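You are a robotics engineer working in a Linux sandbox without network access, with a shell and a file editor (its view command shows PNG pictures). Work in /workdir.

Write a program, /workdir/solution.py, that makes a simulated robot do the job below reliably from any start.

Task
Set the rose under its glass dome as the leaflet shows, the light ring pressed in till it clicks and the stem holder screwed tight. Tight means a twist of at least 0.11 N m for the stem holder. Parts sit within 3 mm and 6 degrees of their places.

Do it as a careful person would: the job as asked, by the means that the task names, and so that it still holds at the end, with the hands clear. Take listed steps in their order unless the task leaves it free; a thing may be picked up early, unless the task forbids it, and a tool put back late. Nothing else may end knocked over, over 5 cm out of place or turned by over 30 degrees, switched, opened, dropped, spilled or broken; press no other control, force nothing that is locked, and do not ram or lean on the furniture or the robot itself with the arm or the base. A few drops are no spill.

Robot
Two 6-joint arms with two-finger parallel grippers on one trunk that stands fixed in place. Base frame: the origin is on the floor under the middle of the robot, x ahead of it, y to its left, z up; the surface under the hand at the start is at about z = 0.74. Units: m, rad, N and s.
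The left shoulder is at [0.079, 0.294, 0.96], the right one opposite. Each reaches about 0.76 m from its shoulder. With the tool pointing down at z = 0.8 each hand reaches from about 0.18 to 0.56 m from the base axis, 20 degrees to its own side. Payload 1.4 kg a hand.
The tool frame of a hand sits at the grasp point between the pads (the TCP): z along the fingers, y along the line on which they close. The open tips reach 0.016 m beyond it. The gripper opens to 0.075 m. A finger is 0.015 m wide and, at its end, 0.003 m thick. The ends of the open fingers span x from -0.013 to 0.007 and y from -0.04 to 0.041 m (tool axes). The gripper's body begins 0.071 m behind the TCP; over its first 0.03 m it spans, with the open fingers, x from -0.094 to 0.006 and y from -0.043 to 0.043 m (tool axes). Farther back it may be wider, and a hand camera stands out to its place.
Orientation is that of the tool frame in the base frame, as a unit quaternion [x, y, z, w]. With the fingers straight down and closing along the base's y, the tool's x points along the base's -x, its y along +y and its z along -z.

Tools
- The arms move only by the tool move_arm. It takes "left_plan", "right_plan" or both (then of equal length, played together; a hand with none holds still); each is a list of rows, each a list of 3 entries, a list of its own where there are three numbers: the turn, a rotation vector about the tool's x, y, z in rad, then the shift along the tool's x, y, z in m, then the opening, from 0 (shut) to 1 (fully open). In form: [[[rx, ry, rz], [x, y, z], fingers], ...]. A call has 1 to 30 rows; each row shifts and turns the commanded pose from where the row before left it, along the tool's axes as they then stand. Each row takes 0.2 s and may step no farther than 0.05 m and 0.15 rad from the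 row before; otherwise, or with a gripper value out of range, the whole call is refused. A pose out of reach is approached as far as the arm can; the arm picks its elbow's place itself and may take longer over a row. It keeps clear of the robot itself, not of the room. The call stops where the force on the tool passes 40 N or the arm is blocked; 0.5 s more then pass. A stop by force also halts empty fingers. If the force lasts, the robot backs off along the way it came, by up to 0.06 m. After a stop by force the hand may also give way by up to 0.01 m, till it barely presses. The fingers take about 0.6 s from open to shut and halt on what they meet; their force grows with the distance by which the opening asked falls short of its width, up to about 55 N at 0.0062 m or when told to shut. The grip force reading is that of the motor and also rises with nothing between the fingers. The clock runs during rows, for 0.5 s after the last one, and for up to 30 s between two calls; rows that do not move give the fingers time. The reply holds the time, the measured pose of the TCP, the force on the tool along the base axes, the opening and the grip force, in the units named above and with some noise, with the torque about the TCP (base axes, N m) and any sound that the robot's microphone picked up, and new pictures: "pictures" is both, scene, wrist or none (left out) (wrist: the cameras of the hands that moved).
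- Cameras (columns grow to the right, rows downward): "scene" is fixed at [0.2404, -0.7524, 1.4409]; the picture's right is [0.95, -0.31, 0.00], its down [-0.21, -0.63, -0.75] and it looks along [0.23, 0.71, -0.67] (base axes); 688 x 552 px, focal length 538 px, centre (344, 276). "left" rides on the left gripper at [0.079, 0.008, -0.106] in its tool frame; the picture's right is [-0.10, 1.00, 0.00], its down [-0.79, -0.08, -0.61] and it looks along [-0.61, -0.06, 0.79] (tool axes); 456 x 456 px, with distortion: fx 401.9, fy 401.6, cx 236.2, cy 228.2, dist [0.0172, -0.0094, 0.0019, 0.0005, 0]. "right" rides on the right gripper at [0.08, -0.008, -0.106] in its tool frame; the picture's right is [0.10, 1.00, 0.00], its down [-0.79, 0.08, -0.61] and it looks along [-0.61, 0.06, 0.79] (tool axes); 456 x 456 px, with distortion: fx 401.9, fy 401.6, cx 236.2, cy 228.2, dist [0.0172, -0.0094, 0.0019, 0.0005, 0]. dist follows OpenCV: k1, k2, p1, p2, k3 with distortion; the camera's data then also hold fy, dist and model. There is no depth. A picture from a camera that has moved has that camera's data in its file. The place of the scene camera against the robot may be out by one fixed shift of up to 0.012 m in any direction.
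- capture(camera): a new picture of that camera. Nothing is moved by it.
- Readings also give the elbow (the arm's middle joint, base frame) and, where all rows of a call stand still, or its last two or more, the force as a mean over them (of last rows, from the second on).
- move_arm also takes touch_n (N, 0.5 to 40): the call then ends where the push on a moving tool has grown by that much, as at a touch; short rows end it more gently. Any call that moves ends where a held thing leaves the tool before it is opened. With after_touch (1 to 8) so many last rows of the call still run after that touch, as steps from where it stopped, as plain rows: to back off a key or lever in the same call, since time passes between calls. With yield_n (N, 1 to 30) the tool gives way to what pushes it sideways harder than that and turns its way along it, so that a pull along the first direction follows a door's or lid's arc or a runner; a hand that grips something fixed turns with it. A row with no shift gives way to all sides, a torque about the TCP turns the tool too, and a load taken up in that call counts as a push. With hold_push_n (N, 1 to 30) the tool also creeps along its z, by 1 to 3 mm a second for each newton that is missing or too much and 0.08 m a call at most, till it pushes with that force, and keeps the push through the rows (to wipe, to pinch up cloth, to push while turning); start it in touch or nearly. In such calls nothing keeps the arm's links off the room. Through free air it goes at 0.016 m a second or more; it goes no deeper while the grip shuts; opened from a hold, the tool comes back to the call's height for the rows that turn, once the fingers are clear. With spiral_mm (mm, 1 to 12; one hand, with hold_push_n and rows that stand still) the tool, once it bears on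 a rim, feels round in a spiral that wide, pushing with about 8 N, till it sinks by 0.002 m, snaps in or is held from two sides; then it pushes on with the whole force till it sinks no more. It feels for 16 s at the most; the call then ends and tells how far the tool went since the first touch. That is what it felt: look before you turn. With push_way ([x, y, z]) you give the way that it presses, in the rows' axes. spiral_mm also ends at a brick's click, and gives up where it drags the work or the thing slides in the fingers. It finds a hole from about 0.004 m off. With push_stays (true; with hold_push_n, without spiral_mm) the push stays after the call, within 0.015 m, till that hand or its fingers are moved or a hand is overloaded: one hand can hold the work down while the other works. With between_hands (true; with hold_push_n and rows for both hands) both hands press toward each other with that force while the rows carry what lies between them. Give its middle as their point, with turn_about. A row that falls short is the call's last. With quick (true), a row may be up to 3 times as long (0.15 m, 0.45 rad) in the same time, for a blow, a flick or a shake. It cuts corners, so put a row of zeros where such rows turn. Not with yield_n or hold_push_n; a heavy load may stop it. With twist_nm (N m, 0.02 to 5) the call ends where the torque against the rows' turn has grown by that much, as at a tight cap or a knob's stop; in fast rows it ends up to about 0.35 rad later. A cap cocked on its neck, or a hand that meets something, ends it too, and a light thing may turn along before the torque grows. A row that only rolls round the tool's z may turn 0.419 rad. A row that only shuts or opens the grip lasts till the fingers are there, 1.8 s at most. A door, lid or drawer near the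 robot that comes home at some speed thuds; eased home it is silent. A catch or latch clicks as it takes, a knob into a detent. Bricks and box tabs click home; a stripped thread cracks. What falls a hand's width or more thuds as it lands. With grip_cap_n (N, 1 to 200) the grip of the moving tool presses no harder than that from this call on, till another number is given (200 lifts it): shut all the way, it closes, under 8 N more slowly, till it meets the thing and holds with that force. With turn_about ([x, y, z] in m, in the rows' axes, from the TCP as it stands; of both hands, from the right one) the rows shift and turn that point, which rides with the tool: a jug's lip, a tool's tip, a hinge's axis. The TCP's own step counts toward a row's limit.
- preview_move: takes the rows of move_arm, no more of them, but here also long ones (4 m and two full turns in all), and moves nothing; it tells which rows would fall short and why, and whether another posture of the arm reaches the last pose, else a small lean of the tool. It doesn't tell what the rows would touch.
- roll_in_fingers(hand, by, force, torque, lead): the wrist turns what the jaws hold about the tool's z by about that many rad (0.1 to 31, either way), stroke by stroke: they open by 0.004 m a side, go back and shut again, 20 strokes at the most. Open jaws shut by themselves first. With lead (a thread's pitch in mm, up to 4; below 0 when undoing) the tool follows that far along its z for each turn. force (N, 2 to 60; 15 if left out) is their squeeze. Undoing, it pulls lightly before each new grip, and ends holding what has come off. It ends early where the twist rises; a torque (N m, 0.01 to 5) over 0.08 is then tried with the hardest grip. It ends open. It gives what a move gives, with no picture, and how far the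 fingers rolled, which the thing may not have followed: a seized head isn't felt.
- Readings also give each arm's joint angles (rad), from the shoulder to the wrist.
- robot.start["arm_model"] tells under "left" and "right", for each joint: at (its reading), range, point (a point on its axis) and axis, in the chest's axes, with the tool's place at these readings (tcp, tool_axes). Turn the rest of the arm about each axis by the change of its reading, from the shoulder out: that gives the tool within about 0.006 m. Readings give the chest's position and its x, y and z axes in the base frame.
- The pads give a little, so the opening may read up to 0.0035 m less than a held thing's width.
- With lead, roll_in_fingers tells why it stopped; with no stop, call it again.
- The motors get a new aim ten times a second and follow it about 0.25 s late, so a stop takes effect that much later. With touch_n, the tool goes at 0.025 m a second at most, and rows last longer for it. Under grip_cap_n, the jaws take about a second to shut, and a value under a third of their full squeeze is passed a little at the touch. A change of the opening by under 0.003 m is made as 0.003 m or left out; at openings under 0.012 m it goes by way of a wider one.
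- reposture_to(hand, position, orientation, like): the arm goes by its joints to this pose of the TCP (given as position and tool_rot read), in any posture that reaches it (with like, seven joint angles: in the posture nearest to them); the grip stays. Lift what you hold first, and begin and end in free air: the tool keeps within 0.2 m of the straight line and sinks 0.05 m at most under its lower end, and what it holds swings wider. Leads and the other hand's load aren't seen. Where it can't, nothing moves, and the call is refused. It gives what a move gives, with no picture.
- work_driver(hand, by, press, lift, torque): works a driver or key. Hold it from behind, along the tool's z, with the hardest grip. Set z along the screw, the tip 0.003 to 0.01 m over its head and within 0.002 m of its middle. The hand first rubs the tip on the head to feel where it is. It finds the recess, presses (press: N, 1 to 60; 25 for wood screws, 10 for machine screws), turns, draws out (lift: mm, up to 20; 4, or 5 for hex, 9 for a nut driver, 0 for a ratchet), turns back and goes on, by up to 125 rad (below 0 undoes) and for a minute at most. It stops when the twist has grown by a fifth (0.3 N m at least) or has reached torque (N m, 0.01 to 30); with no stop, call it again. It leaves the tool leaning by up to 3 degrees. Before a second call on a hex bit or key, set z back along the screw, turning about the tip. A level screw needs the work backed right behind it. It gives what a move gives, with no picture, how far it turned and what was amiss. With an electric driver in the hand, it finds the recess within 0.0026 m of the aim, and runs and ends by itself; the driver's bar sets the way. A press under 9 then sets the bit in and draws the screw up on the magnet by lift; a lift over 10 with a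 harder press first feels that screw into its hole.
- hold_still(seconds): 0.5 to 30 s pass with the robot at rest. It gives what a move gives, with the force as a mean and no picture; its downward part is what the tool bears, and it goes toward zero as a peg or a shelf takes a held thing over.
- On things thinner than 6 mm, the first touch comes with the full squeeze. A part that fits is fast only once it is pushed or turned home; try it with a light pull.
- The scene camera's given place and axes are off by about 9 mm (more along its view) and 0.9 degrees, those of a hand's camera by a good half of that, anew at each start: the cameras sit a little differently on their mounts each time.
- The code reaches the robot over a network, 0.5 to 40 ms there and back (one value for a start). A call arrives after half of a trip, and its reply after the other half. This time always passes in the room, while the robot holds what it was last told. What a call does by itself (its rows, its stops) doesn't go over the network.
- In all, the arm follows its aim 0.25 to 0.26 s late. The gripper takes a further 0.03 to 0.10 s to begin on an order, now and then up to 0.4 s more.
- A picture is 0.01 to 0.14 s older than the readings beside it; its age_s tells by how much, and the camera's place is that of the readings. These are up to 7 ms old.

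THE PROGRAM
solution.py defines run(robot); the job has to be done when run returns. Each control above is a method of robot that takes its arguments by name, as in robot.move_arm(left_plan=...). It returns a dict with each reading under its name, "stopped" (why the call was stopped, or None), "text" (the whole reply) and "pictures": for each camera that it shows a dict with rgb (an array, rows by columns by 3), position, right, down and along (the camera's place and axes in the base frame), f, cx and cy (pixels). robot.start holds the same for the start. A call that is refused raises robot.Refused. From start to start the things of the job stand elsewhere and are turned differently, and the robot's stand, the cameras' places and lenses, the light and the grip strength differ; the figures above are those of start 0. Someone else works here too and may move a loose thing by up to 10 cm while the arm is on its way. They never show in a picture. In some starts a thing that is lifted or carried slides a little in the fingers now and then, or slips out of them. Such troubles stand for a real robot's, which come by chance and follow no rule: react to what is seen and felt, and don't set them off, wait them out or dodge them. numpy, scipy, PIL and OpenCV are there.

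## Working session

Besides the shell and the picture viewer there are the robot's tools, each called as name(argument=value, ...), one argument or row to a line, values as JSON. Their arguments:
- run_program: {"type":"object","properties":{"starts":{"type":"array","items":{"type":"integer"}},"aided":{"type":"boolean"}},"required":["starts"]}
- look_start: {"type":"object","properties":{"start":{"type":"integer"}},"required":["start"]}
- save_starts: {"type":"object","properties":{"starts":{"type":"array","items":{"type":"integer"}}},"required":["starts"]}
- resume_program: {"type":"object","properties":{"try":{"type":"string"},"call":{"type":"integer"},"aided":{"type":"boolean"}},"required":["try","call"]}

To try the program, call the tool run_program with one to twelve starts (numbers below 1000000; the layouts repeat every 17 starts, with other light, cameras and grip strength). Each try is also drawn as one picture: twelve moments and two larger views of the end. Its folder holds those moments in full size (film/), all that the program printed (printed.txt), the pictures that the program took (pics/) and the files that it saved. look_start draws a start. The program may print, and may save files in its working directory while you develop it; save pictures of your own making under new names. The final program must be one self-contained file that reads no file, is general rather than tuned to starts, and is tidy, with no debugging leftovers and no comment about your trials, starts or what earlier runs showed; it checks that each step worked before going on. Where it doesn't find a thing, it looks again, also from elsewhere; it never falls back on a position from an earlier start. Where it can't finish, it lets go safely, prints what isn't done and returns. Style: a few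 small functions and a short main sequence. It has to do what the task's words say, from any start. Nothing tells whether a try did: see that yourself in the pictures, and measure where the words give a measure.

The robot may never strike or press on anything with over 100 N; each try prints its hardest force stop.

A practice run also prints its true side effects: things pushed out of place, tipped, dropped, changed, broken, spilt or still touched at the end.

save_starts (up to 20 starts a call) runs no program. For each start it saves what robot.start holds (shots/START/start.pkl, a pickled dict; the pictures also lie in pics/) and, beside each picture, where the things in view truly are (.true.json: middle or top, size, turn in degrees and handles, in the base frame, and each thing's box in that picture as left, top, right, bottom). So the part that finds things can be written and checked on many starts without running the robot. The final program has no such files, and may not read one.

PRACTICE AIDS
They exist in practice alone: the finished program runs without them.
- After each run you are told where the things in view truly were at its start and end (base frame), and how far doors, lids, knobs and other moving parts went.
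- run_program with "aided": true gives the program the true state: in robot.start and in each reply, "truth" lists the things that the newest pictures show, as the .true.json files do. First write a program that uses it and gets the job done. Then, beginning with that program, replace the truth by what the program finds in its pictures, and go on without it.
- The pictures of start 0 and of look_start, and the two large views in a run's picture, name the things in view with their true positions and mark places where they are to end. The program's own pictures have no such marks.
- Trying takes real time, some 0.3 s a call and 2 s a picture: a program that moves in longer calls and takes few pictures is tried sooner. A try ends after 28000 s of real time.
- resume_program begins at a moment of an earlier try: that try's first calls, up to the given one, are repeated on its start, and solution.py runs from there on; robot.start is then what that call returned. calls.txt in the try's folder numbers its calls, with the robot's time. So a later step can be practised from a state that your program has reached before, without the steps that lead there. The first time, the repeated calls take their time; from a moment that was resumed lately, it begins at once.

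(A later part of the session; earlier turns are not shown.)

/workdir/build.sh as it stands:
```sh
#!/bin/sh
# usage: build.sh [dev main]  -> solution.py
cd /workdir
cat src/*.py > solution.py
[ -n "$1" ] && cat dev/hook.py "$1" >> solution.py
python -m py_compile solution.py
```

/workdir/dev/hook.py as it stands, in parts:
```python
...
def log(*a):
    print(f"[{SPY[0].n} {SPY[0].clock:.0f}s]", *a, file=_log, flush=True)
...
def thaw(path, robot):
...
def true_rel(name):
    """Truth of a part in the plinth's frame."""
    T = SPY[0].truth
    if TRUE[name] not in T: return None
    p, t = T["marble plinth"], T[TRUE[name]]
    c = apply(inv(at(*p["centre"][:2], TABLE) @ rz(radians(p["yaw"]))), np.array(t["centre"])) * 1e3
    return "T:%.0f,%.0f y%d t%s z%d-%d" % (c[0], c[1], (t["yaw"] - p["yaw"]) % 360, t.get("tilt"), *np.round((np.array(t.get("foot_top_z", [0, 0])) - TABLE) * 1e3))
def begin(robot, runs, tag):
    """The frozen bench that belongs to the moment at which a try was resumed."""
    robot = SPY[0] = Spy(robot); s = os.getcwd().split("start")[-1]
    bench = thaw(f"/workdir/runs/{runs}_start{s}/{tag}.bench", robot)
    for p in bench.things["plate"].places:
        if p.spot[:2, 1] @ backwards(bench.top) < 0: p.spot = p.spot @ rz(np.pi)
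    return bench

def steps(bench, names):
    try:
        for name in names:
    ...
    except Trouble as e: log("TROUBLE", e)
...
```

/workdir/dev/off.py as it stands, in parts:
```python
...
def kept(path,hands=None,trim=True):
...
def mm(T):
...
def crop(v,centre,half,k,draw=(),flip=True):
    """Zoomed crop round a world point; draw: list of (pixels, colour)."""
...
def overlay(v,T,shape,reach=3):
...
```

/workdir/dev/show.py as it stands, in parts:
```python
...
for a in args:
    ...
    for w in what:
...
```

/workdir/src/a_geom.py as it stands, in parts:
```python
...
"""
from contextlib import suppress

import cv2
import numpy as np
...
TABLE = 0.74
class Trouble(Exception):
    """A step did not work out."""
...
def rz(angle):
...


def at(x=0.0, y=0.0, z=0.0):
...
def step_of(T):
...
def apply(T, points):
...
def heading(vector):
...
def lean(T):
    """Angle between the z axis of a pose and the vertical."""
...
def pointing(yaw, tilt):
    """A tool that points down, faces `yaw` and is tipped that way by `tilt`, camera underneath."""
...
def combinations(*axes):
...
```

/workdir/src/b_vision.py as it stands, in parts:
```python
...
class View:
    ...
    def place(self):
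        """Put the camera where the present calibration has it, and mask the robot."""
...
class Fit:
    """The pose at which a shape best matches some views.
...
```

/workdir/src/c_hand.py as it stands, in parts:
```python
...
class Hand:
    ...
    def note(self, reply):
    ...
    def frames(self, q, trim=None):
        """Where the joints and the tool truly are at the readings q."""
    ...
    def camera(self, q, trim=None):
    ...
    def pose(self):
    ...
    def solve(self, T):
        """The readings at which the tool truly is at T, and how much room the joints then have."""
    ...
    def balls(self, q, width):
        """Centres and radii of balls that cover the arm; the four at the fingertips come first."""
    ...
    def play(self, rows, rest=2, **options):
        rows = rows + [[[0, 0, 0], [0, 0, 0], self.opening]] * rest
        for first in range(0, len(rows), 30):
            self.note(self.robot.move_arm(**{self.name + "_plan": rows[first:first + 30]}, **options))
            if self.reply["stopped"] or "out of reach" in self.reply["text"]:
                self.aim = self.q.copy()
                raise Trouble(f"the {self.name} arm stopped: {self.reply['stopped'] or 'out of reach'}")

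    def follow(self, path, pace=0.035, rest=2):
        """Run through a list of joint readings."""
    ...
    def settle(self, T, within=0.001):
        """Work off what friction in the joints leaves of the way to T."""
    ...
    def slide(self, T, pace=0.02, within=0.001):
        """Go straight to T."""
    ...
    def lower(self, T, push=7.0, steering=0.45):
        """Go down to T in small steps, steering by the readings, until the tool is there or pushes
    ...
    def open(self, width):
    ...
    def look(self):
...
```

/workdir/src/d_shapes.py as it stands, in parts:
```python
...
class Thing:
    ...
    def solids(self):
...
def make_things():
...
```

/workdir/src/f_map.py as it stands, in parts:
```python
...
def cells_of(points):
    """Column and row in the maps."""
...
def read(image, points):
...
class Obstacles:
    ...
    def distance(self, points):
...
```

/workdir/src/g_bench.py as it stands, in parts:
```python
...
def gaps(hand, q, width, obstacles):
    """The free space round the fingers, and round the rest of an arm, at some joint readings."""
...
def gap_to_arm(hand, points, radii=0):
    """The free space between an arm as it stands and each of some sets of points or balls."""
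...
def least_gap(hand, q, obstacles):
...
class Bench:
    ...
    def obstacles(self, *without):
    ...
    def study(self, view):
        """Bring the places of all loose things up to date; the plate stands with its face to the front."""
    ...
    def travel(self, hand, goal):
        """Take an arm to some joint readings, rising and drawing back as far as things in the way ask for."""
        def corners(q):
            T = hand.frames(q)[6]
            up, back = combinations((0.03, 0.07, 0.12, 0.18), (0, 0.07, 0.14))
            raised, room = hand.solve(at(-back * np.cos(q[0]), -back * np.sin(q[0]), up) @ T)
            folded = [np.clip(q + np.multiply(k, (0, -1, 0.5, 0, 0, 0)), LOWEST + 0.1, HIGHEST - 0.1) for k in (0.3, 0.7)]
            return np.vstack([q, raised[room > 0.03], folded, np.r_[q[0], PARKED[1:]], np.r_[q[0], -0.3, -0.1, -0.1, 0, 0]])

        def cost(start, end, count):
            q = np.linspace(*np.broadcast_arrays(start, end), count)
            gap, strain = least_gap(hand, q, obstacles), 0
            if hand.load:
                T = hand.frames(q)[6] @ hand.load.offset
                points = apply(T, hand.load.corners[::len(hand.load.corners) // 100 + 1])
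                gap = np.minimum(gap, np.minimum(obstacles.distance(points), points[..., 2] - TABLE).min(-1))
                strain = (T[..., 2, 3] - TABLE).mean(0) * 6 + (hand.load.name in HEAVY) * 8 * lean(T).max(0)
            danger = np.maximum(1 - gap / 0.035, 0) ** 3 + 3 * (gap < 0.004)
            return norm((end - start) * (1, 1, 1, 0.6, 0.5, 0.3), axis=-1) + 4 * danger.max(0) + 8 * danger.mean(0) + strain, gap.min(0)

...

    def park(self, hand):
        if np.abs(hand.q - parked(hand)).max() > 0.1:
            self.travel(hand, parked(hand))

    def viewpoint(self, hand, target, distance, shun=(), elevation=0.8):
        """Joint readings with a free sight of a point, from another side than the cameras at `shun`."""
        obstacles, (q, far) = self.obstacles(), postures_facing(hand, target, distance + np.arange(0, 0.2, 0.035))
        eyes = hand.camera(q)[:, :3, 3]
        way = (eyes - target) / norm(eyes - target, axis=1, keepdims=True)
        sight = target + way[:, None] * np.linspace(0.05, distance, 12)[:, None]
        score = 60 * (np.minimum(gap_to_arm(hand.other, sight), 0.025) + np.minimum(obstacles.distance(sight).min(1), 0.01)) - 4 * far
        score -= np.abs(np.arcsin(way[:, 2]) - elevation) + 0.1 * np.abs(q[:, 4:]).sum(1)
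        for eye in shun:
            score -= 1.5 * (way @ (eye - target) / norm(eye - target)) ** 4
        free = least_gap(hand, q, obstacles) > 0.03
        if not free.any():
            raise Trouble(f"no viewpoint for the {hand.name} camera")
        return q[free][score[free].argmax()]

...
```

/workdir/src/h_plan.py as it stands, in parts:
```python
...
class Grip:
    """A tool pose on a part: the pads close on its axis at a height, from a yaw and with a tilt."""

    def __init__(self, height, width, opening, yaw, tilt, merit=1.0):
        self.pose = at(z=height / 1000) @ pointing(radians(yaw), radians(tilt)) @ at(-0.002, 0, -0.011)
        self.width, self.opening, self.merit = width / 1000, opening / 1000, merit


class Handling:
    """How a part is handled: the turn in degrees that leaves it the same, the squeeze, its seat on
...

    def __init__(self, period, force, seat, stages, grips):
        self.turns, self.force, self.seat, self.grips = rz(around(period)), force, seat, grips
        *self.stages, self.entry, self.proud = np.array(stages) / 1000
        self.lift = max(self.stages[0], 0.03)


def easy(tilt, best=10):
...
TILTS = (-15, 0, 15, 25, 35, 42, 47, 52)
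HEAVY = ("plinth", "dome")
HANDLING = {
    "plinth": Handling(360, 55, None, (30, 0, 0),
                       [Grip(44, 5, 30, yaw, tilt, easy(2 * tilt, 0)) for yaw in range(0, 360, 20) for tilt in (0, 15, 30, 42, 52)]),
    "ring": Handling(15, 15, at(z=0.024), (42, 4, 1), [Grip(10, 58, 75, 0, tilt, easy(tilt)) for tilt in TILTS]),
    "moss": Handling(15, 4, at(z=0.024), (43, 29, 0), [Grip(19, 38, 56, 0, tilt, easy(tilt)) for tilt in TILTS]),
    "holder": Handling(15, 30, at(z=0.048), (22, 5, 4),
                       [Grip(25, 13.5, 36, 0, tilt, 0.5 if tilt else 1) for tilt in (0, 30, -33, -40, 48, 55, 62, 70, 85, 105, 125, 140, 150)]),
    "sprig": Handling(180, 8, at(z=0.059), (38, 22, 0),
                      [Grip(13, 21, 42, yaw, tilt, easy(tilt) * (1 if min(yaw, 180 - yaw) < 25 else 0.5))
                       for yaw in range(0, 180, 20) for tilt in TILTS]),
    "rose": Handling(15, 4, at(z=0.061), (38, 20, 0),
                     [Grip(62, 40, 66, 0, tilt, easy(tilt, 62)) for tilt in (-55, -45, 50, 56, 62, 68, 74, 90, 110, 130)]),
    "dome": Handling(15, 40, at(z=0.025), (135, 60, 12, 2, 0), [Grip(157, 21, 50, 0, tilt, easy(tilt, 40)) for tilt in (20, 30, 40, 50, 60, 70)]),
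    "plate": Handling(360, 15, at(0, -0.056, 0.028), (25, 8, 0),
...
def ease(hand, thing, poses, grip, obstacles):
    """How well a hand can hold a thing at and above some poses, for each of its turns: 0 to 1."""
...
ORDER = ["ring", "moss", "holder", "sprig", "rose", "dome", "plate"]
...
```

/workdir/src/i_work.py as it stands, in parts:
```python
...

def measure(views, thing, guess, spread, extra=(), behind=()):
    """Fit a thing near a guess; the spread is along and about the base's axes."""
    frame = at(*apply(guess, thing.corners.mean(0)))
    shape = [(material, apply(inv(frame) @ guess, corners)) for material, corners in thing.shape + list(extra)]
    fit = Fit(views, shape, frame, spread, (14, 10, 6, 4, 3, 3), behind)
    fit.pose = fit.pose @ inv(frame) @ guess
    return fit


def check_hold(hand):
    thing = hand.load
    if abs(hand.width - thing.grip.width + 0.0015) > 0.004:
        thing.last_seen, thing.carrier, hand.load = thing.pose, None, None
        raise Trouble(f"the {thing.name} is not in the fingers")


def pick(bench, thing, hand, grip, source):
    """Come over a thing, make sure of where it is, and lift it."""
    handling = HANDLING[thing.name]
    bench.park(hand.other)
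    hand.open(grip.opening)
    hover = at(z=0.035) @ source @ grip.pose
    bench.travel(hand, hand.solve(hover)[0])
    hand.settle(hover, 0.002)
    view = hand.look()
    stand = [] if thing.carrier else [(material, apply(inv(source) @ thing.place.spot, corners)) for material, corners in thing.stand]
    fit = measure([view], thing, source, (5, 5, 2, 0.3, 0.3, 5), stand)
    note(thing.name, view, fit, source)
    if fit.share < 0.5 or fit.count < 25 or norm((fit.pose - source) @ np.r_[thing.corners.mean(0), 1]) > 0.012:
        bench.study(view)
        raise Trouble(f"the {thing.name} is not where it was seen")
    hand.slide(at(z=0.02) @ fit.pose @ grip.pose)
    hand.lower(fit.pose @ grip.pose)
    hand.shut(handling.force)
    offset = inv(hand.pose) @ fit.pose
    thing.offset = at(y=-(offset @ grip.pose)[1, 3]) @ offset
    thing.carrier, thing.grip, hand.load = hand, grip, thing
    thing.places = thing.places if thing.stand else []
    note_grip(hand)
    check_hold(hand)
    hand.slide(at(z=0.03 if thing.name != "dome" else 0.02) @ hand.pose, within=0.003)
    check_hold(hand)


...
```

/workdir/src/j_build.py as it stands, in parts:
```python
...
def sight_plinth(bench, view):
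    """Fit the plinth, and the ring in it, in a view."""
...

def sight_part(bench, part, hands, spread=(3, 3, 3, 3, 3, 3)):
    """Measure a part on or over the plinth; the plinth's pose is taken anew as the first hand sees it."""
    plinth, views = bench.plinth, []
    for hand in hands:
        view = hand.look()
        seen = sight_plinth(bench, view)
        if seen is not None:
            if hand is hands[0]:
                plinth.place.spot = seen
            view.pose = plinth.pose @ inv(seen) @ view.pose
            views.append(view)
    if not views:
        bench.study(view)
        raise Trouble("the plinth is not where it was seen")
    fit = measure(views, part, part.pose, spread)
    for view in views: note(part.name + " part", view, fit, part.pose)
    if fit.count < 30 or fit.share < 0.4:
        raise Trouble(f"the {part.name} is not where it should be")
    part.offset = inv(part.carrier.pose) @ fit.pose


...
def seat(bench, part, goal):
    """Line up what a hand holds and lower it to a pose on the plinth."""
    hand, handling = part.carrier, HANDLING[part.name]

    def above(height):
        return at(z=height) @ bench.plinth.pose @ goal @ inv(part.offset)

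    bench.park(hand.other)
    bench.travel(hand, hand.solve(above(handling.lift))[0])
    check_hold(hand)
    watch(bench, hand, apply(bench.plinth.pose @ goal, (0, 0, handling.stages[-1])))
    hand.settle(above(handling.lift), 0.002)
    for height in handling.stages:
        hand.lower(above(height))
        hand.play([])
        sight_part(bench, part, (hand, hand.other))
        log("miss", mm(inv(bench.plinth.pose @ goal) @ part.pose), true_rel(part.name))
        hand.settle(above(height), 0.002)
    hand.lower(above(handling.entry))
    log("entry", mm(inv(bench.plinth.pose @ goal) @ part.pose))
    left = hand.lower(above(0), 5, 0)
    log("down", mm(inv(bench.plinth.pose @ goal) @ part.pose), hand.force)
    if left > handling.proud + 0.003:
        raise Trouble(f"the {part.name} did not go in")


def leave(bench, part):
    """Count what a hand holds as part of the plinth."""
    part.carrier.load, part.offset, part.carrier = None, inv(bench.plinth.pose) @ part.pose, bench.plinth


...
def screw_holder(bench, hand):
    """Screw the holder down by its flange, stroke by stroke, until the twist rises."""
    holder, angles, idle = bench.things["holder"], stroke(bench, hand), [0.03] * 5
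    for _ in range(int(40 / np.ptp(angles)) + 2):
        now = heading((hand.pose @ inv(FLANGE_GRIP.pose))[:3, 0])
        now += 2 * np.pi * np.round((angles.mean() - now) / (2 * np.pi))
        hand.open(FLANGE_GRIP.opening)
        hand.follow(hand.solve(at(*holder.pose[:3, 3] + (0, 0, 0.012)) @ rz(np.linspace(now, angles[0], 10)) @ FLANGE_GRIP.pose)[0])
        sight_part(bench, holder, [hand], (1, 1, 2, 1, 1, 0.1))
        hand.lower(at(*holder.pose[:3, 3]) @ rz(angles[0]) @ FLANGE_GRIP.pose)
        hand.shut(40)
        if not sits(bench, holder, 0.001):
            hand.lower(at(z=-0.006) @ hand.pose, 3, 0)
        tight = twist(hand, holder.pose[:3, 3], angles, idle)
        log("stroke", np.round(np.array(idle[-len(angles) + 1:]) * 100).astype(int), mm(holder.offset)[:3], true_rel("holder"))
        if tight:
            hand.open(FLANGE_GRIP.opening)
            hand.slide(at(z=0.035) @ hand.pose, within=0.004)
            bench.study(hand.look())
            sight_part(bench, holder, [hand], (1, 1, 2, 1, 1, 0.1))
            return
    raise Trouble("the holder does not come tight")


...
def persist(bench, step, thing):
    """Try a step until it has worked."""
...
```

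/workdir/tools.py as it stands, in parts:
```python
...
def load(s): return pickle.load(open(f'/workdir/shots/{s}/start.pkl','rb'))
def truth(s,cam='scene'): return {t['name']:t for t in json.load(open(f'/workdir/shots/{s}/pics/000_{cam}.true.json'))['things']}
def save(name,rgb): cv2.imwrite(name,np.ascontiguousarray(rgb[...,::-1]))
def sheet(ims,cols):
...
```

```bash
cd /workdir
awk '$1>705 && $1<780 && $1%8==0' runs/022_start9/trace.txt | tr -s ' ' | cut -c1-80; python dev/show.py 022_start9 @90,1.7,4 696:sprig 697:sprig 795:sprig- 796:sprig-
cat > tmp/p10.py <<'EOF'
exec(open('/workdir/dev/off.py').read())
b=thaw('/workdir/runs/022_start9/sprig.bench',None); th=b.things['rose']; H=HANDLING['rose']; ob=b.obstacles(th)
for h in b.hands:
    print(h.name,[(round(float(ease(h,th,th.pose,g,ob).max()),2),round(float(ease(h,th,b.plinth.pose@H.seat,g,ob).max()),2)) for g in H.grips])
print(th.pose[:3,3],th.pose[:3,2],b.plinth.pose[:3,3],[p.belief for p in th.places])
EOF
python tmp/p10.py
```

```text
712 1.4 [-0.4 0.9 5.5] [0.6 0.5 0.1] [-0.8 1.4 0.7]
720 1.0 [0.7 0.4 2.3] [0.6 0.5 0.1] [-0.4 1.2 0.6]
728 1.0 [0.6 0.6 2. ] [0.6 0.5 0.1] [0.8 0.8 0.1]
736 0.3 [0.5 1. 0.9] [0.6 0.7 0.1] [-0.4 -1.2 0.3]
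744 0.3 [0.5 1.1 0.6] [0.7 0.6 0.1] [-0.7 -0.3 1.9]
752 0.3 [0.5 1.1 0.6] [0.7 0.6 0.1] [-0.7 -0.4 2. ]
760 0.3 [0.6 1.1 0.6] [0.7 0.5 0.1] [1.2 0.3 2.1]
768 0.3 [0.6 1.1 0.6] [0.7 0.5 0.1] [0.1 0.7 0.4]
776 0.3 [0.7 1.1 0.6] [ 0.7 0.5 -0. ] [0.5 0.1 2.4]
left [(0.0, 0.72), (0.0, 0.74), (0.0, 1.0), (0.0, 1.0), (0.0, 1.0), (0.0, 1.0), (0.0, 1.0), (0.0, 0.18), (0.0, 0.0), (0.0, 0.0)]
right [(0.0, 0.3), (0.0, 0.36), (0.0, 1.0), (0.0, 1.0), (0.0, 1.0), (0.0, 1.0), (0.0, 1.0), (0.0, 0.76), (0.0, 0.0), (0.0, 0.0)]
[ 0.52 -0.23  0.76] [0.03 1.   0.  ] [0.45 0.07 0.74] [300, 40.267948150634766]
```

View /workdir/tmp/a.png

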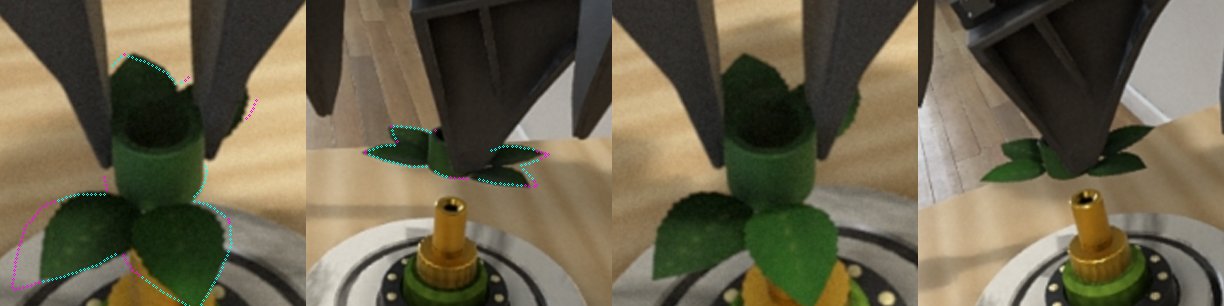

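```bash
cd /workdir && cat > tmp/p11.py <<'EOF'
exec(open('/workdir/dev/off.py').read())
th=make_things()['sprig']; ims=[]; vs=[]
for n in (696,697):
    v=kept(f'/workdir/runs/022_start9/v{n:04d}.pkl'); T,v.pose=pickle.load(open(f'/workdir/runs/022_start9/f{n:04d}_sprig.pkl','rb')); vs.append(v)
G=at(*T[:3,3])@rz(heading(T[:3,0]))
f=measure(vs,th,G,(3,3,3,.01,.01,5)); print(f.count,f.share,mm(inv(G)@f.pose))
ims.append(crop(vs[0],apply(f.pose,(0,0,.005)),130,1.7,overlay(vs[0],f.pose,th.shape)))
ims.append(crop(vs[1],apply(f.pose,(0,0,.005)),65,3.4,overlay(vs[1],f.pose,th.shape)))
v=kept('/workdir/runs/022_start9/v0673.pkl'); T,v.pose=pickle.load(open('/workdir/runs/022_start9/f0673_sprig.pkl','rb'))
ims.append(crop(v,apply(T,(0,0,.005)),100,2.21,overlay(v,T,th.shape)))
save('/workdir/tmp/a.png',sheet(ims,3))
EOF
python tmp/p11.py
```

```text
86 0.3333333333333333 [-1.22  0.49  0.9  -0.   -0.    1.68]
```

View /workdir/tmp/a.png

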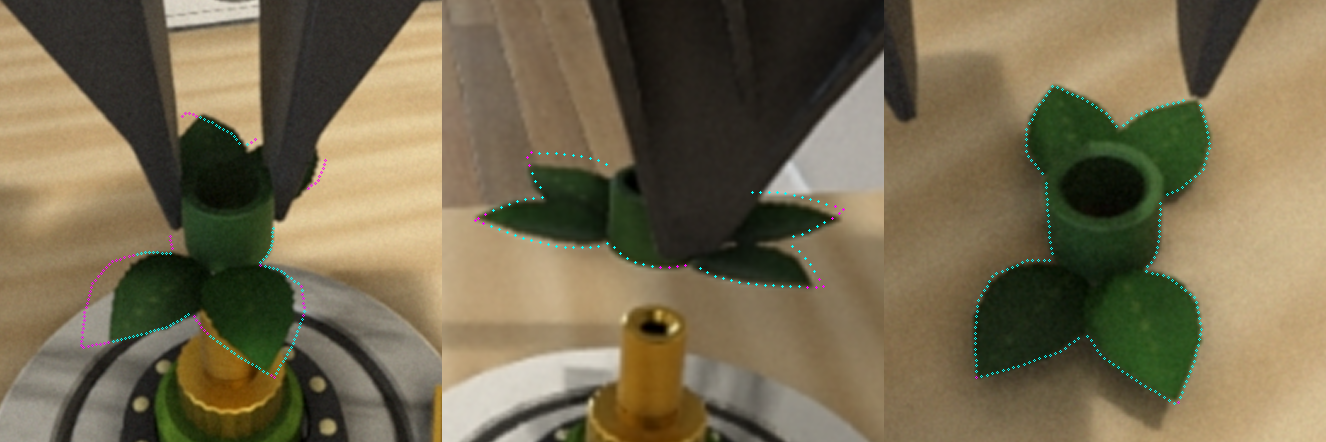

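```bash
cd /workdir
cat >> tmp/p10.py <<'EOF'
h=b.hands[1]
for g in H.grips:
  for k in (0,12):
    T=th.pose@H.turns[k]@g.pose; q,room=h.solve(T); c,r=h.balls(q,g.opening); free=np.minimum(ob.distance(c),c[:,2]-TABLE)-r
    if room>-.1: print(round(np.degrees(np.pi-lean(g.pose))),k,'tilt',np.degrees(np.pi-lean(T)).round(),'room %.2f'%room,'gap',np.round(np.array(gaps(h,q,g.opening,ob))*1e3,1),free.argmin(),c[free.argmin()])
im=np.clip((np.maximum(ob.layers[0],TABLE)-TABLE)*1500+40*b.top,0,255).astype(np.uint8); im=np.dstack([im]*3); im[b.clutter>0,0]=255
cv2.polylines(im,[cv2.convexHull(cells_of(np.vstack(th.solids())).astype(np.int32))],True,(0,255,0))
save('/workdir/tmp/a.png',np.ascontiguousarray(im[::-1,::-1]))
EOF
python tmp/p10.py | tail -n +4
```

```text
90 0 tilt 0.0 room 0.37 gap [21.  -4.9] 34 [ 0.53 -0.25  0.89]
110 0 tilt 20.0 room 0.65 gap [ 20.4 -19. ] 34 [ 0.53 -0.29  0.85]
130 0 tilt 40.0 room 0.70 gap [ 20.2 -19. ] 34 [ 0.52 -0.31  0.8 ]
```

```bash
cd /workdir && python - <<'EOF'
p='/workdir/src/i_work.py'; s=open(p).read()
a=s.index('def measure('); b=s.index('def check_hold(')
s=s[:a]+'''def measure(views, thing, guess, spread, extra=(), behind=()):
    """Fit a thing near a guess; the spread is along and about the base's axes. Soft things give in a grip."""
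    frame, shaped = at(*apply(guess, thing.corners.mean(0))), guess
    if thing.name in SOFT and isinstance(thing.carrier, Hand):
        squeeze = min((thing.carrier.width + 0.0003) / thing.grip.width, 1)
        shaped = guess @ thing.grip.pose @ np.diag([1, squeeze, 1, 1]) @ inv(thing.grip.pose)
    shape = [(material, apply(inv(frame) @ shaped, corners)) for material, corners in thing.shape + list(extra)]
    fit = Fit(views, shape, frame, spread, (14, 10, 6, 4, 3, 3), behind)
    fit.pose = fit.pose @ inv(frame) @ guess
    return fit


'''+s[b:]
s=s.replace('''    offset = inv(hand.pose) @ fit.pose
    thing.offset = at(y=-(offset @ grip.pose)[1, 3]) @ offset
''','''    offset = inv(hand.pose) @ fit.pose
    thing.offset = at(y=-(offset @ grip.pose)[1, 3]) @ offset
''')
open(p,'w').write(s)
p='/workdir/src/h_plan.py'; s=open(p).read()
s=s.replace('HEAVY = ("plinth", "dome")','HEAVY, SOFT = ("plinth", "dome"), ("moss", "sprig", "rose")')
s=s.replace("Handling(180, 8,","Handling(180, 3,").replace("(-55, -45, 50, 56, 62, 68, 74, 90, 110, 130)","(-110, -90, -70, -55, -45, 50, 56, 62, 68, 74, 90, 110, 130)").replace("easy(tilt, 62)","easy(abs(tilt), 62)")
s=s.replace("(0, 30, -33, -40, 48,","(0, 30, -33, -40, -70, -90, -105, -125, 48,")
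open(p,'w').write(s)
p='/workdir/src/g_bench.py'; s=open(p).read()
s=s.replace("        free = least_gap(hand, q, obstacles) > 0.03\n","        free = (least_gap(hand, q, obstacles) > 0.03) & (gap_to_arm(hand.other, *hand.balls(q, hand.width)) > 0.075)\n")
open(p,'w').write(s)
EOF
cat > tmp/p11.py <<'EOF'
exec(open('/workdir/dev/off.py').read())
th=make_things()['sprig']
for ns in ((696,697),(795,796),(824,825),(855,856)):
    vs=[]
    for n in ns:
        v=kept(f'/workdir/runs/022_start9/v{n:04d}.pkl'); T,v.pose=pickle.load(open(f'/workdir/runs/022_start9/f{n:04d}_sprig.pkl','rb')); vs.append(v)
    h=vs[0].hand; th.carrier=h; th.grip=min(HANDLING['sprig'].grips,key=lambda g:min(norm(step_of(inv(h.pose)@T@t@g.pose)[3:]) for t in HANDLING['sprig'].turns))
    f=measure(vs,th,T,(3,3,3,3,3,3)); print(f.count,round(f.share,2),np.degrees(lean(f.pose)).round(1),vs[0].truth['leaf sprig'].get('tilt'),mm(inv(T)@f.pose), 'armgap',gap_to_arm(h.other,*h.balls(h.q,h.width)).round(3))
EOF
python tmp/p11.py
cat > dev/exp11.py <<'EOF'
def run(robot):
    bench = begin(robot, "022", "sprig"); steps(bench, ORDER[4:])
EOF
./build.sh dev/exp11.py
```

```text
183 0.79 3.2 0 [-0.49 -0.94  0.35  2.49  1.28 -0.7 ] armgap 0.053
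191 0.83 3.2 6 [-0.46 -0.91  0.37  2.45  0.81 -0.57] armgap 0.044
204 0.8 2.7 5 [-0.39 -0.6   0.29  2.06  0.79 -0.47] armgap 0.048
186 0.78 2.0 4 [-0.52 -0.52  0.31  2.34  0.88 -0.03] armgap 0.048
```

resume_program(
  try="022_start9",
  call=885,
  aided=true,
)

```text
start 9: the program ran to its end; ended at 1990 s after 391 calls; force stops 0; side effects: none; picture: runs/023_start9/film.png
truly, at the start (base frame, m): marble plinth middle [0.481, 0.042, 0.767], turned 60.0 degrees; moss cushion middle [0.657, -0.014, 0.752], turned -132.0 degrees; leaf sprig middle [0.344, 0.189, 0.747], turned -49.0 degrees; rose head middle [0.522, -0.173, 0.761], turned 177.0 degrees; glass dome middle [0.535, -0.306, 0.822], turned -18.0 degrees; name plate middle [0.413, -0.3, 0.765], turned -108.0 degrees; light ring middle [0.606, -0.126, 0.746], turned 77.0 degrees; stem holder middle [0.339, -0.038, 0.751], turned -102.0 degrees; rose block middle [0.4, -0.195, 0.755], turned -90.0 degrees; plate block middle [0.413, -0.3, 0.75], turned -108.0 degrees
truly, at the end (base frame, m): marble plinth middle [0.453, 0.074, 0.767], turned -30.0 degrees; moss cushion middle [0.453, 0.075, 0.776], turned -95.0 degrees; leaf sprig middle [0.454, 0.074, 0.806], turned -66.0 degrees; rose head middle [0.456, 0.075, 0.844], turned 59.0 degrees; glass dome middle [0.465, 0.08, 0.851], turned 80.0 degrees; name plate middle [0.413, -0.3, 0.765], turned -108.0 degrees; light ring middle [0.453, 0.074, 0.771], turned 127.0 degrees; stem holder middle [0.453, 0.074, 0.805], turned -9.0 degrees; petal column middle [0.5, -0.6, 0.768], turned -90.0 degrees; copper boiler middle [0.39, -0.545, 0.786], turned -90.0 degrees; onion head middle [0.505, -0.5, 0.77], turned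 -90.0 degrees; stove sleeve middle [0.37, -0.665, 0.762], turned -90.0 degrees; slate base middle [0.495, -0.795, 0.754], turned -90.0 degrees; rose water bottle middle [0.365, -0.865, 0.782], turned -90.0 degrees; plate block middle [0.413, -0.3, 0.75], turned -108.0 degrees
Trying again: the dome is not where it should be
Trying again: the dome is not where it should be
Trying again: the dome is not where it should be
Trying again: the left arm stopped: stopped in row 10 (right hand): the held thing left the tool; the commanded pose is now the measured one
Trying again: the dome is not in the fingers
Trying again: the dome is nowhere to be seen
```

```bash
cd /workdir && ./l 023 300 | awk '!/ part:/ || !(n++%2)' | cut -c1-130 | head -64
```

```text
885 1172s plan rose right 70.0 0.43 -0.04 False
894 1197s v894 r rose: -0.9 8.5 1.5 0 -0 -2.5 n=137 s=0.74 w=0.99
908 1211s grip rose w 35.3 F 4.2 off -1.3 -0 -1.4 0.4 0.1 -0.1
910 1214s plan rose right 70.0 0.43 -0.04 False
914 1224s v914 r rose in hand: -1.3 -0.1 -1.9 0.7 -1.3 -1 n=87 s=0.65 w=0.78
928 1236s plan rose left 62.0 0.45 0.07 True
936 1258s v936 l rose: 2.8 1.9 3.1 -0 0.1 1.1 n=174 s=0.84 w=1.00
950 1272s grip rose w 35.6 F 4.2 off -0.6 0 -0.3 0.4 -0 -0.1
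952 1274s plan rose left 62.0 0.45 0.07 True
963 1300s v963 l plinth: 0 0 0 -0 0 -0 n=0 s=0.00 w=0.00
964 1300s v964 r plinth: 1.2 -1.3 -1.1 0.1 0 -0.5 n=238 s=0.67 w=0.69
964 1300s v964 r rose part: 1.3 2.6 0.5 1.9 -2 0.1 n=66 s=0.85 w=0.70
964 1300s miss -1.4 3.6 37 3.1 -0.7 -0 T:-21 y105 t2 z99-186
973 1307s entry -1.9 -0.2 20.1 -0.2 1.4 -0 
986 1317s down 0.1 0.3 -0.4 -0.1 0.6 0.2 0.1 -0.1 0.5
990 1321s v990 l plinth: 0 0 0 -0 0 -0 n=0 s=0.00 w=0.00
991 1321s v991 r plinth: 0 -1.6 -0.9 0.1 0.1 -0.4 n=239 s=0.67 w=0.69
991 1321s SAT rose -0.9 0.4 0.3 -0.3 3.6 -0 True T:23 y105 t4 z60-149
991 1321s frozen rose
991 1321s plan dome right 50.0 0.45 0.07 True
1000 1342s v1000 r dome: 0.8 -0.9 -3.7 -0.2 -0.1 1.4 n=133 s=0.72 w=0.52
1014 1355s grip dome w 21.3 F 32.7 off 0 0 0.2 0.1 0.2 -0.1
1018 1359s plan dome right 50.0 0.45 0.07 True
1035 1384s v1035 r plinth: 0 0 0 -0 0 -0 n=0 s=0.00 w=0.00
1036 1384s v1036 l plinth: -4.1 -2.9 -1.5 -0.6 0.5 0.2 n=253 s=0.56 w=0.78
1036 1384s v1036 l dome part: 0 0 0 0 0 -0 n=0 s=0.00 w=0.01
1036 1384s AGAIN the dome is not where it should be
1041 1391s plan dome right 50.0 0.45 0.07 True
1057 1416s v1057 r plinth: 0 0 0 -0 0 -0 n=0 s=0.00 w=0.00
1058 1416s v1058 l plinth: -4.4 -4.3 0.7 -0.8 0.3 -0.3 n=261 s=0.58 w=0.78
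1058 1416s AGAIN the dome is not where it should be
1064 1422s plan dome right 50.0 0.45 0.07 True
1082 1448s v1082 r plinth: 0 0 0 -0 0 -0 n=0 s=0.00 w=0.00
1083 1448s v1083 l plinth: -5.9 -4.8 -0.3 -0.8 0.5 -0.3 n=260 s=0.58 w=0.78
1083 1448s v1083 l dome part: -6.7 1.3 -5 0.5 3.4 0.1 n=2 s=0.17 w=0.03
1083 1448s AGAIN the dome is not where it should be
1089 1454s plan dome right 50.0 0.45 0.07 True
1094 1471s !! move_arm stopped in row 10 right hand: the held thing left the tool; the commanded pose is now the measured one {} 
1094 1471s AGAIN the left arm stopped: stopped in row 10 right hand: the held thing left the tool; the commanded pose is now the m
1097 1475s plan dome right 50.0 0.45 0.07 True
1101 1485s AGAIN the dome is not in the fingers
1274 1987s AGAIN the dome is nowhere to be seen
1276 1990s TROUBLE the dome could not be put in its place
```

```bash
cd /workdir
python - <<'EOF'
import pickle
for n in (1035,1057,1082):
    o=pickle.load(open(f'runs/023_start9/v{n:04d}.pkl','rb')); t=o['truth']['glass dome']; print(n,t['centre'],t.get('tilt'),o['width'])
EOF
python dev/show.py 023_start9 @120,1.1,5 1035 1082 1036 963 964
```

```text
1035 [0.468, 0.067, 0.984] 13 0.023
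1057 [0.473, 0.084, 0.98] 13 0.0216
1082 [0.472, 0.075, 0.978] 12 0.0216
```

View /workdir/tmp/a.png

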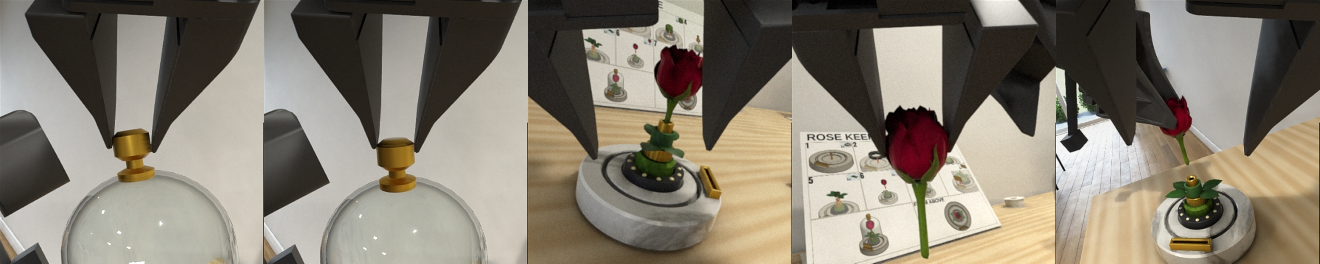

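```bash
cd /workdir && python - <<'EOF'
p='/workdir/src/h_plan.py'; s=open(p).read()
s=s.replace('''    """A tool pose on a part: the pads close on its axis at a height, from a yaw and with a tilt."""

    def __init__(self, height, width, opening, yaw, tilt, merit=1.0):
        self.pose = at(z=height / 1000) @ pointing(radians(yaw), radians(tilt)) @ at(-0.002, 0, -0.011)''','''    """A tool pose on a part: the pads close on its axis at a height, from a yaw and with a tilt,
    and the tips reach `depth` beyond it (mm and degrees)."""

    def __init__(self, height, width, opening, yaw, tilt, merit=1.0, depth=5):
        self.pose = at(z=height / 1000) @ pointing(radians(yaw), radians(tilt)) @ at(-0.002, 0, depth / 1000 - 0.016)''')
s=s.replace('''Handling(15, 40, at(z=0.025), (135, 60, 12, 2, 0), [Grip(157, 21, 50, 0, tilt, easy(tilt, 40)) for tilt in (20, 30, 40, 50, 60, 70)])''','''Handling(15, 55, at(z=0.025), (140, 60, 12, 2, 0),
                     [Grip(158, 21, 50, 0, tilt, easy(tilt, 50), 6 + tilt / 10) for tilt in (20, 30, 40, 50, 60, 70)])''')
s=s.replace("self.lift = max(self.stages[0], 0.03)","self.lift = max(self.stages[0], 0.03)\n        self.stages = [height for height in self.stages if height < 0.1]")
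s=s.replace('Handling(15, 4, at(z=0.061)','Handling(15, 4, at(z=0.060)')
open(p,'w').write(s)

p='/workdir/src/g_bench.py'; s=open(p).read()
a=s.index('        def cost(start'); b=s.index('    def park(')
s=s[:a]+'''        def way(start, end, count):
            q = np.linspace(*np.broadcast_arrays(start, end), count)
            if not heavy:
                return q, 0
            tools = hand.frames(q)[6]
            upright = rz(heading((tools @ hand.load.offset)[..., :3, 0])) @ inv(hand.load.offset)
            upright[..., :3, 3] = tools[..., :3, 3]
            q, room = hand.solve(upright)
            return q, (room < 0.02).any(0)

        def cost(start, end, count):
            q, barred = way(start, end, count)
            gap, strain = least_gap(hand, q, obstacles) - barred, 0
            if hand.load:
                T = hand.frames(q)[6] @ hand.load.offset
                points = apply(T, hand.load.corners[::len(hand.load.corners) // 100 + 1])
                gap = np.minimum(gap, np.minimum(obstacles.distance(points), points[..., 2] - TABLE).min(-1))
                strain = (T[..., 2, 3] - TABLE).mean(0) * 6
            danger = np.maximum(1 - gap / 0.035, 0) ** 3 + 3 * (gap < 0.004)
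            return norm((end - start) * (1, 1, 1, 0.6, 0.5, 0.3), axis=-1) + 4 * danger.max(0) + 8 * danger.mean(0) + strain, gap.min(0)

        obstacles, first, last, heavy = self.obstacles(), corners(hand.q), corners(goal), hand.load and hand.load.name in HEAVY
        (out, _), (over, gap), (down, _) = cost(hand.q, first, 8), cost(first[:, None], last, 30), cost(last, goal, 8)
        i, j = np.unravel_index((0.4 * out[:, None] + over + 0.4 * down).argmin(), over.shape)
        if gap[i, j] <= 0:
            raise Trouble(f"no free way for the {hand.name} arm")
        for start, end in pairwise([hand.q] + [first[i]] * int(i > 0) + [last[j]] + [goal] * int(j > 0)):
            hand.follow(way(start, end, 2 + int(heavy and np.abs(end - start).sum() / 0.1 or 0))[0][1:], 0.02 if hand.load else 0.035)

'''+s[b:]
s=s.replace("up, back = combinations((0.03, 0.07, 0.12, 0.18), (0, 0.07, 0.14))","up, back = combinations((0.03, 0.07, 0.12, 0.16), (0, 0.07, 0.14))")
open(p,'w').write(s)
p='/workdir/src/a_geom.py'; s=open(p).read()
s=s.replace("from contextlib import suppress\n","from contextlib import suppress\nfrom itertools import pairwise\n")
open(p,'w').write(s)

p='/workdir/src/c_hand.py'; s=open(p).read()
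s=s.replace('''                self.aim = self.q.copy()
                raise''','''                self.aim = self.q.copy()
                raise''')
open(p,'w').write(s)

p='/workdir/src/i_work.py'; s=open(p).read()
s=s.replace('''def measure(views, thing, guess, spread, extra=(), behind=()):''','''def measure(views, thing, guess, spread, extra=(), behind=(), reaches=(14, 10, 6, 4, 3, 3)):''').replace("spread, (14, 10, 6, 4, 3, 3), behind)","spread, reaches, behind)")
s=s.replace('''def pick(bench''','''def review_hold(hand):
    """See how a thing lies in the fingers now."""
    check_hold(hand)
    thing, view = hand.load, hand.look()
    tilt = HANDLING[thing.name].tilt
    fit = measure([view], thing, thing.pose, (2, 2, 2, tilt, tilt, 3), reaches=(30, 20, 14, 10, 6, 4, 3, 3))
    note(thing.name + " in hand", view, fit, thing.pose)
    if fit.count > 25 and fit.share > 0.4:
        thing.offset = inv(hand.pose) @ fit.pose


def pick(bench''')
s=s.replace('''    check_hold(hand)
    view = hand.look()
    fit = measure([view], thing, thing.pose, (2, 2, 2, 3, 3, 3))
    note(thing.name + " in hand", view, fit, thing.pose)
    if fit.count > 25:
        thing.offset = inv(hand.pose) @ fit.pose
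''','''    review_hold(hand)
''')
open(p,'w').write(s)
p='/workdir/src/h_plan.py'; s=open(p).read()
s=s.replace("    def __init__(self, period, force, seat, stages, grips):\n","    def __init__(self, period, force, seat, stages, grips):\n        self.tilt = 0.05 if period == 180 else 3\n")
open(p,'w').write(s)

p='/workdir/src/j_build.py'; s=open(p).read()
a=s.index('def sight_part('); b=s.index('def leave(')
s=s[:a]+'''def sight_part(bench, part, hand, wanted, spread=3):
    """Measure a part on or over the plinth in so many views that show the plinth too.

    The first is the hand's own; the other hand's camera goes round for more.
    """
    plinth, views, eyes = bench.plinth, [], []
    for looker in [hand] + [hand.other] * 3:
        if looker is not hand:
            target = (apply(part.pose, (0, 0, 0.01)) + apply(plinth.pose, (0, 0, 0.03))) / 2
            bench.travel(looker, bench.viewpoint(looker, target, 0.27 if part.name == "dome" else 0.22, eyes, 0.55))
        view = looker.look()
        seen = sight_plinth(bench, view)
        if seen is not None or looker is not hand:
            eyes.append(view.pose[:3, 3])
        if seen is not None:
            if looker is hand:
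                plinth.place.spot = seen
            view.pose = plinth.pose @ inv(seen) @ view.pose
            views.append(view)
        if len(views) == wanted:
            break
    if not views:
        bench.study(view)
        raise Trouble("the plinth is not where it was seen")
    tilt = min(spread, HANDLING[part.name].tilt)
    fit = measure(views, part, part.pose, (spread, spread, 3, tilt, tilt, 3))
    for view in views: note(part.name + " part", view, fit, part.pose)
    if fit.count < 30 or fit.share < 0.4:
        raise Trouble(f"the {part.name} is not where it should be")
    part.offset = inv(part.carrier.pose) @ fit.pose


def seat(bench, part, goal):
    """Line up what a hand holds and lower it to a pose on the plinth."""
    hand, handling = part.carrier, HANDLING[part.name]

    def above(height):
        return at(z=height) @ bench.plinth.pose @ goal @ inv(part.offset)

    bench.park(hand.other)
    bench.travel(hand, hand.solve(above(handling.lift))[0])
    review_hold(hand)
    hand.slide(above(handling.lift), within=0.002)
    for height in handling.stages:
        hand.lower(above(height))
        hand.play([])
        sight_part(bench, part, hand, 2)
        log("miss", mm(inv(bench.plinth.pose @ goal) @ part.pose), true_rel(part.name))
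        hand.settle(above(height), 0.002)
    hand.lower(above(handling.entry))
    log("entry", mm(inv(bench.plinth.pose @ goal) @ part.pose))
    left = hand.lower(above(0), 5, 0)
    log("down", mm(inv(bench.plinth.pose @ goal) @ part.pose), hand.force)
    if left > handling.proud + 0.003:
        raise Trouble(f"the {part.name} did not go in")


'''+s[b:]
s=s.replace("sight_part(bench, holder, [hand], (1, 1, 2, 1, 1, 0.1))","sight_part(bench, holder, hand, 1, 1)").replace("sight_part(bench, part, (hand, hand.other))","sight_part(bench, part, hand, 2)")
open(p,'w').write(s)
EOF
cat > dev/exp11.py <<'EOF'
def run(robot):
    bench = begin(robot, "023", "rose"); steps(bench, ORDER[5:])
EOF
./build.sh dev/exp11.py
```

```text
(no output)
```

resume_program(
  try="023_start9",
  call=991,
  aided=true,
)

```text
start 9: the program ran to its end; ended at 1580 s after 203 calls; force stops 0; side effects: none; picture: runs/024_start9/film.png
truly, at the start (base frame, m): marble plinth middle [0.481, 0.042, 0.767], turned 60.0 degrees; moss cushion middle [0.657, -0.014, 0.752], turned -132.0 degrees; leaf sprig middle [0.344, 0.189, 0.747], turned -49.0 degrees; rose head middle [0.522, -0.173, 0.761], turned 177.0 degrees; glass dome middle [0.535, -0.306, 0.822], turned -18.0 degrees; name plate middle [0.413, -0.3, 0.765], turned -108.0 degrees; light ring middle [0.606, -0.126, 0.746], turned 77.0 degrees; stem holder middle [0.339, -0.038, 0.751], turned -102.0 degrees; rose block middle [0.4, -0.195, 0.755], turned -90.0 degrees; plate block middle [0.413, -0.3, 0.75], turned -108.0 degrees
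truly, at the end (base frame, m): marble plinth middle [0.453, 0.074, 0.767], turned -30.0 degrees; moss cushion middle [0.454, 0.075, 0.776], turned -95.0 degrees; leaf sprig middle [0.453, 0.074, 0.806], turned -44.0 degrees; rose head middle [0.301, 0.274, 0.746], turned 59.0 degrees; glass dome middle [0.453, 0.074, 0.843], turned 33.0 degrees; name plate middle [0.426, 0.026, 0.782], turned -30.0 degrees; light ring middle [0.453, 0.074, 0.771], turned 127.0 degrees; stem holder middle [0.453, 0.074, 0.805], turned -10.0 degrees; rose block middle [0.4, -0.195, 0.755], turned -90.0 degrees; plate block middle [0.413, -0.3, 0.75], turned -108.0 degrees; leaflet middle [0.844, -0.117, 0.873], turned -92.0 degrees
```

```bash
cd /workdir && ./l 024 300 | awk '!/ part:/ || !(n++%2)' | grep -v "n=0 s=0.00 w=0.00" | cut -c1-130 | head -50
```

```text
991 1322s plan dome right 50.0 0.45 0.07 True
1000 1343s v1000 r dome: 1.1 -1.6 -3.7 -0.1 -0.1 -1.5 n=135 s=0.71 w=0.53
1015 1357s grip dome w 21.0 F 54.6 off -0.5 -0 -0.3 0 0.1 0 
1019 1360s plan dome right 50.0 0.45 0.07 True
1023 1370s v1023 r dome in hand: 1.7 6.7 -5.5 2 0 3 n=103 s=0.59 w=0.51
1065 1406s v1065 l plinth: -2.7 -1.2 -3.7 -0.2 0.2 0.3 n=225 s=0.58 w=0.81
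1070 1420s v1070 l plinth: 0.7 -0.9 -1.4 -0.2 -0.1 0 n=202 s=0.62 w=0.67
1070 1420s v1065 l dome part: -2.2 -4.3 1 -3.1 0.3 -2.1 n=246 s=0.60 w=0.72
1070 1420s miss -5.1 -0.9 60.6 -1.9 2.7 -2.4 T:-2-0 y59 t3 z83-255
1100 1452s v1100 l plinth: -2.5 -1.2 -3.7 -0.2 0.3 0.5 n=191 s=0.50 w=0.80
1105 1466s v1105 l plinth: 0.5 -1.3 -1.5 -0.2 -0.1 0.4 n=185 s=0.56 w=0.68
1105 1466s v1100 l dome part: 0.5 -0.7 0.7 0.4 -0.2 -1.9 n=247 s=0.55 w=0.81
1105 1466s miss 1.3 -1.2 12.8 0 -0.9 -2 T:1-0 y61 t1 z37-203
1117 1474s entry -1.2 -0.5 2 -0.1 0.6 0.2
1119 1476s down -0.5 -0.3 0.2 -0 0.4 0.2 0.3 0.8 -1.4
1127 1493s v1127 l plinth: -0.9 -0.9 -2.6 -0.2 0 0.4 n=175 s=0.45 w=0.81
1130 1500s v1130 l plinth: -0.1 -0.9 -1.8 -0.2 0 1.4 n=175 s=0.48 w=0.75
1130 1500s v1127 l dome part: 0.5 1.9 -1.7 4.4 -0.9 -2.1 n=215 s=0.47 w=0.82
1130 1500s SAT dome -0.4 1.9 -1.7 4.6 -1.6 72.9 True T:-00 y63 t0 z21-186
1130 1500s frozen dome
1130 1500s plan plate right 54.0 0.42 0.03 True
1139 1523s v1139 r plate: 3.1 -0.8 -3.8 -0.1 0.2 -0.7 n=213 s=0.88 w=0.73
1155 1538s grip plate w 39.2 F 13.1 off -0.3 0 -0.5 -0.2 -0 -0 
1157 1540s plan plate right 54.0 0.42 0.03 True
1161 1549s v1161 r plate in hand: 0.3 0.9 0.1 0.3 -0.2 -0.1 n=50 s=0.50 w=0.73
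1169 1555s v1169 r plinth: 1.9 -0.8 -2.5 0.1 0.2 -0.2 n=215 s=0.44 w=0.71
1171 1561s v1171 l plinth: -2.9 1.9 -1.3 -0.2 0.2 0.4 n=191 s=0.53 w=0.80
1171 1561s v1169 r plate part: 0.1 0.2 0 0.1 -0 -0 n=49 s=0.47 w=0.59
1171 1561s miss -2.9 -1.6 27.4 -0.4 0.1 -0 T:-2-58 y0 t2 z56-83
1182 1570s entry 0.1 -0.2 7.7 -0.7 0.2 0.1
1189 1575s down 0.4 1.2 0.4 -0.2 0.1 0.2 -0.4 0.9 1 
1192 1578s v1192 r plinth: -1.5 1.9 0.8 0.1 -0 0.1 n=179 s=0.48 w=0.54
1194 1580s v1194 l plinth: -1 0.7 -2 -0.2 0.3 0.4 n=171 s=0.50 w=0.76
1194 1580s v1192 r plate part: 0.8 0.6 -0.2 1 -0.1 2.7 n=75 s=0.45 w=0.94
1194 1580s SAT plate 0.4 0.9 -0.2 0.9 0.4 2.7 True T:1-55 y0 t0 z29-56
1194 1580s frozen plate
```

```bash
cd /workdir
python - <<'EOF'
import pickle,glob
for f in sorted(glob.glob('runs/024_start9/v*.pkl'))[:6]:
    o=pickle.load(open(f,'rb')); T=o['truth']; print(f[-8:-4],o['name'],*[(T[k]['centre'],T[k].get('tilt'),T[k]['yaw']) for k in ('rose head','glass dome','leaf sprig')])
EOF
grep -n "" runs/024_start9/calls.txt | sed -n '1019,1028p' | cut -c1-150; python dev/show.py 024_start9 @120,1.2,4 1023 1065 1100 1127:dome
```

```text
1000 right ([0.301, 0.274, 0.746], 43, 59.0) ([0.535, -0.306, 0.822], 0, -18.0) ([0.453, 0.074, 0.806], 0, -44.0)
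1023 right ([0.301, 0.274, 0.746], 43, 59.0) ([0.44, 0.069, 0.975], 4, 31.0) ([0.453, 0.074, 0.806], 0, -44.0)
1062 right ([0.301, 0.274, 0.746], 43, 59.0) ([0.451, 0.075, 0.909], 3, 29.0) ([0.453, 0.074, 0.806], 0, -44.0)
1065 left ([0.301, 0.274, 0.746], 43, 59.0) ([0.451, 0.075, 0.909], 3, 29.0) ([0.453, 0.074, 0.806], 0, -44.0)
1070 left ([0.301, 0.274, 0.746], 43, 59.0) ([0.451, 0.075, 0.909], 3, 29.0) ([0.453, 0.074, 0.806], 0, -44.0)
1095 right ([0.301, 0.274, 0.746], 43, 59.0) ([0.454, 0.074, 0.861], 1, 31.0) ([0.453, 0.074, 0.806], 0, -44.0)
1019:1019 1360.5 s move_arm
1020:1020 1362.6 s move_arm
1021:1021 1367.7 s move_arm
1022:1022 1369.9 s move_arm
1023:1023 1369.9 s capture
1024:1024 1371.7 s move_arm
1025:1025 1372.4 s move_arm
1026:1026 1373.2 s move_arm
1027:1027 1373.9 s move_arm
1028:1028 1374.7 s move_arm
```

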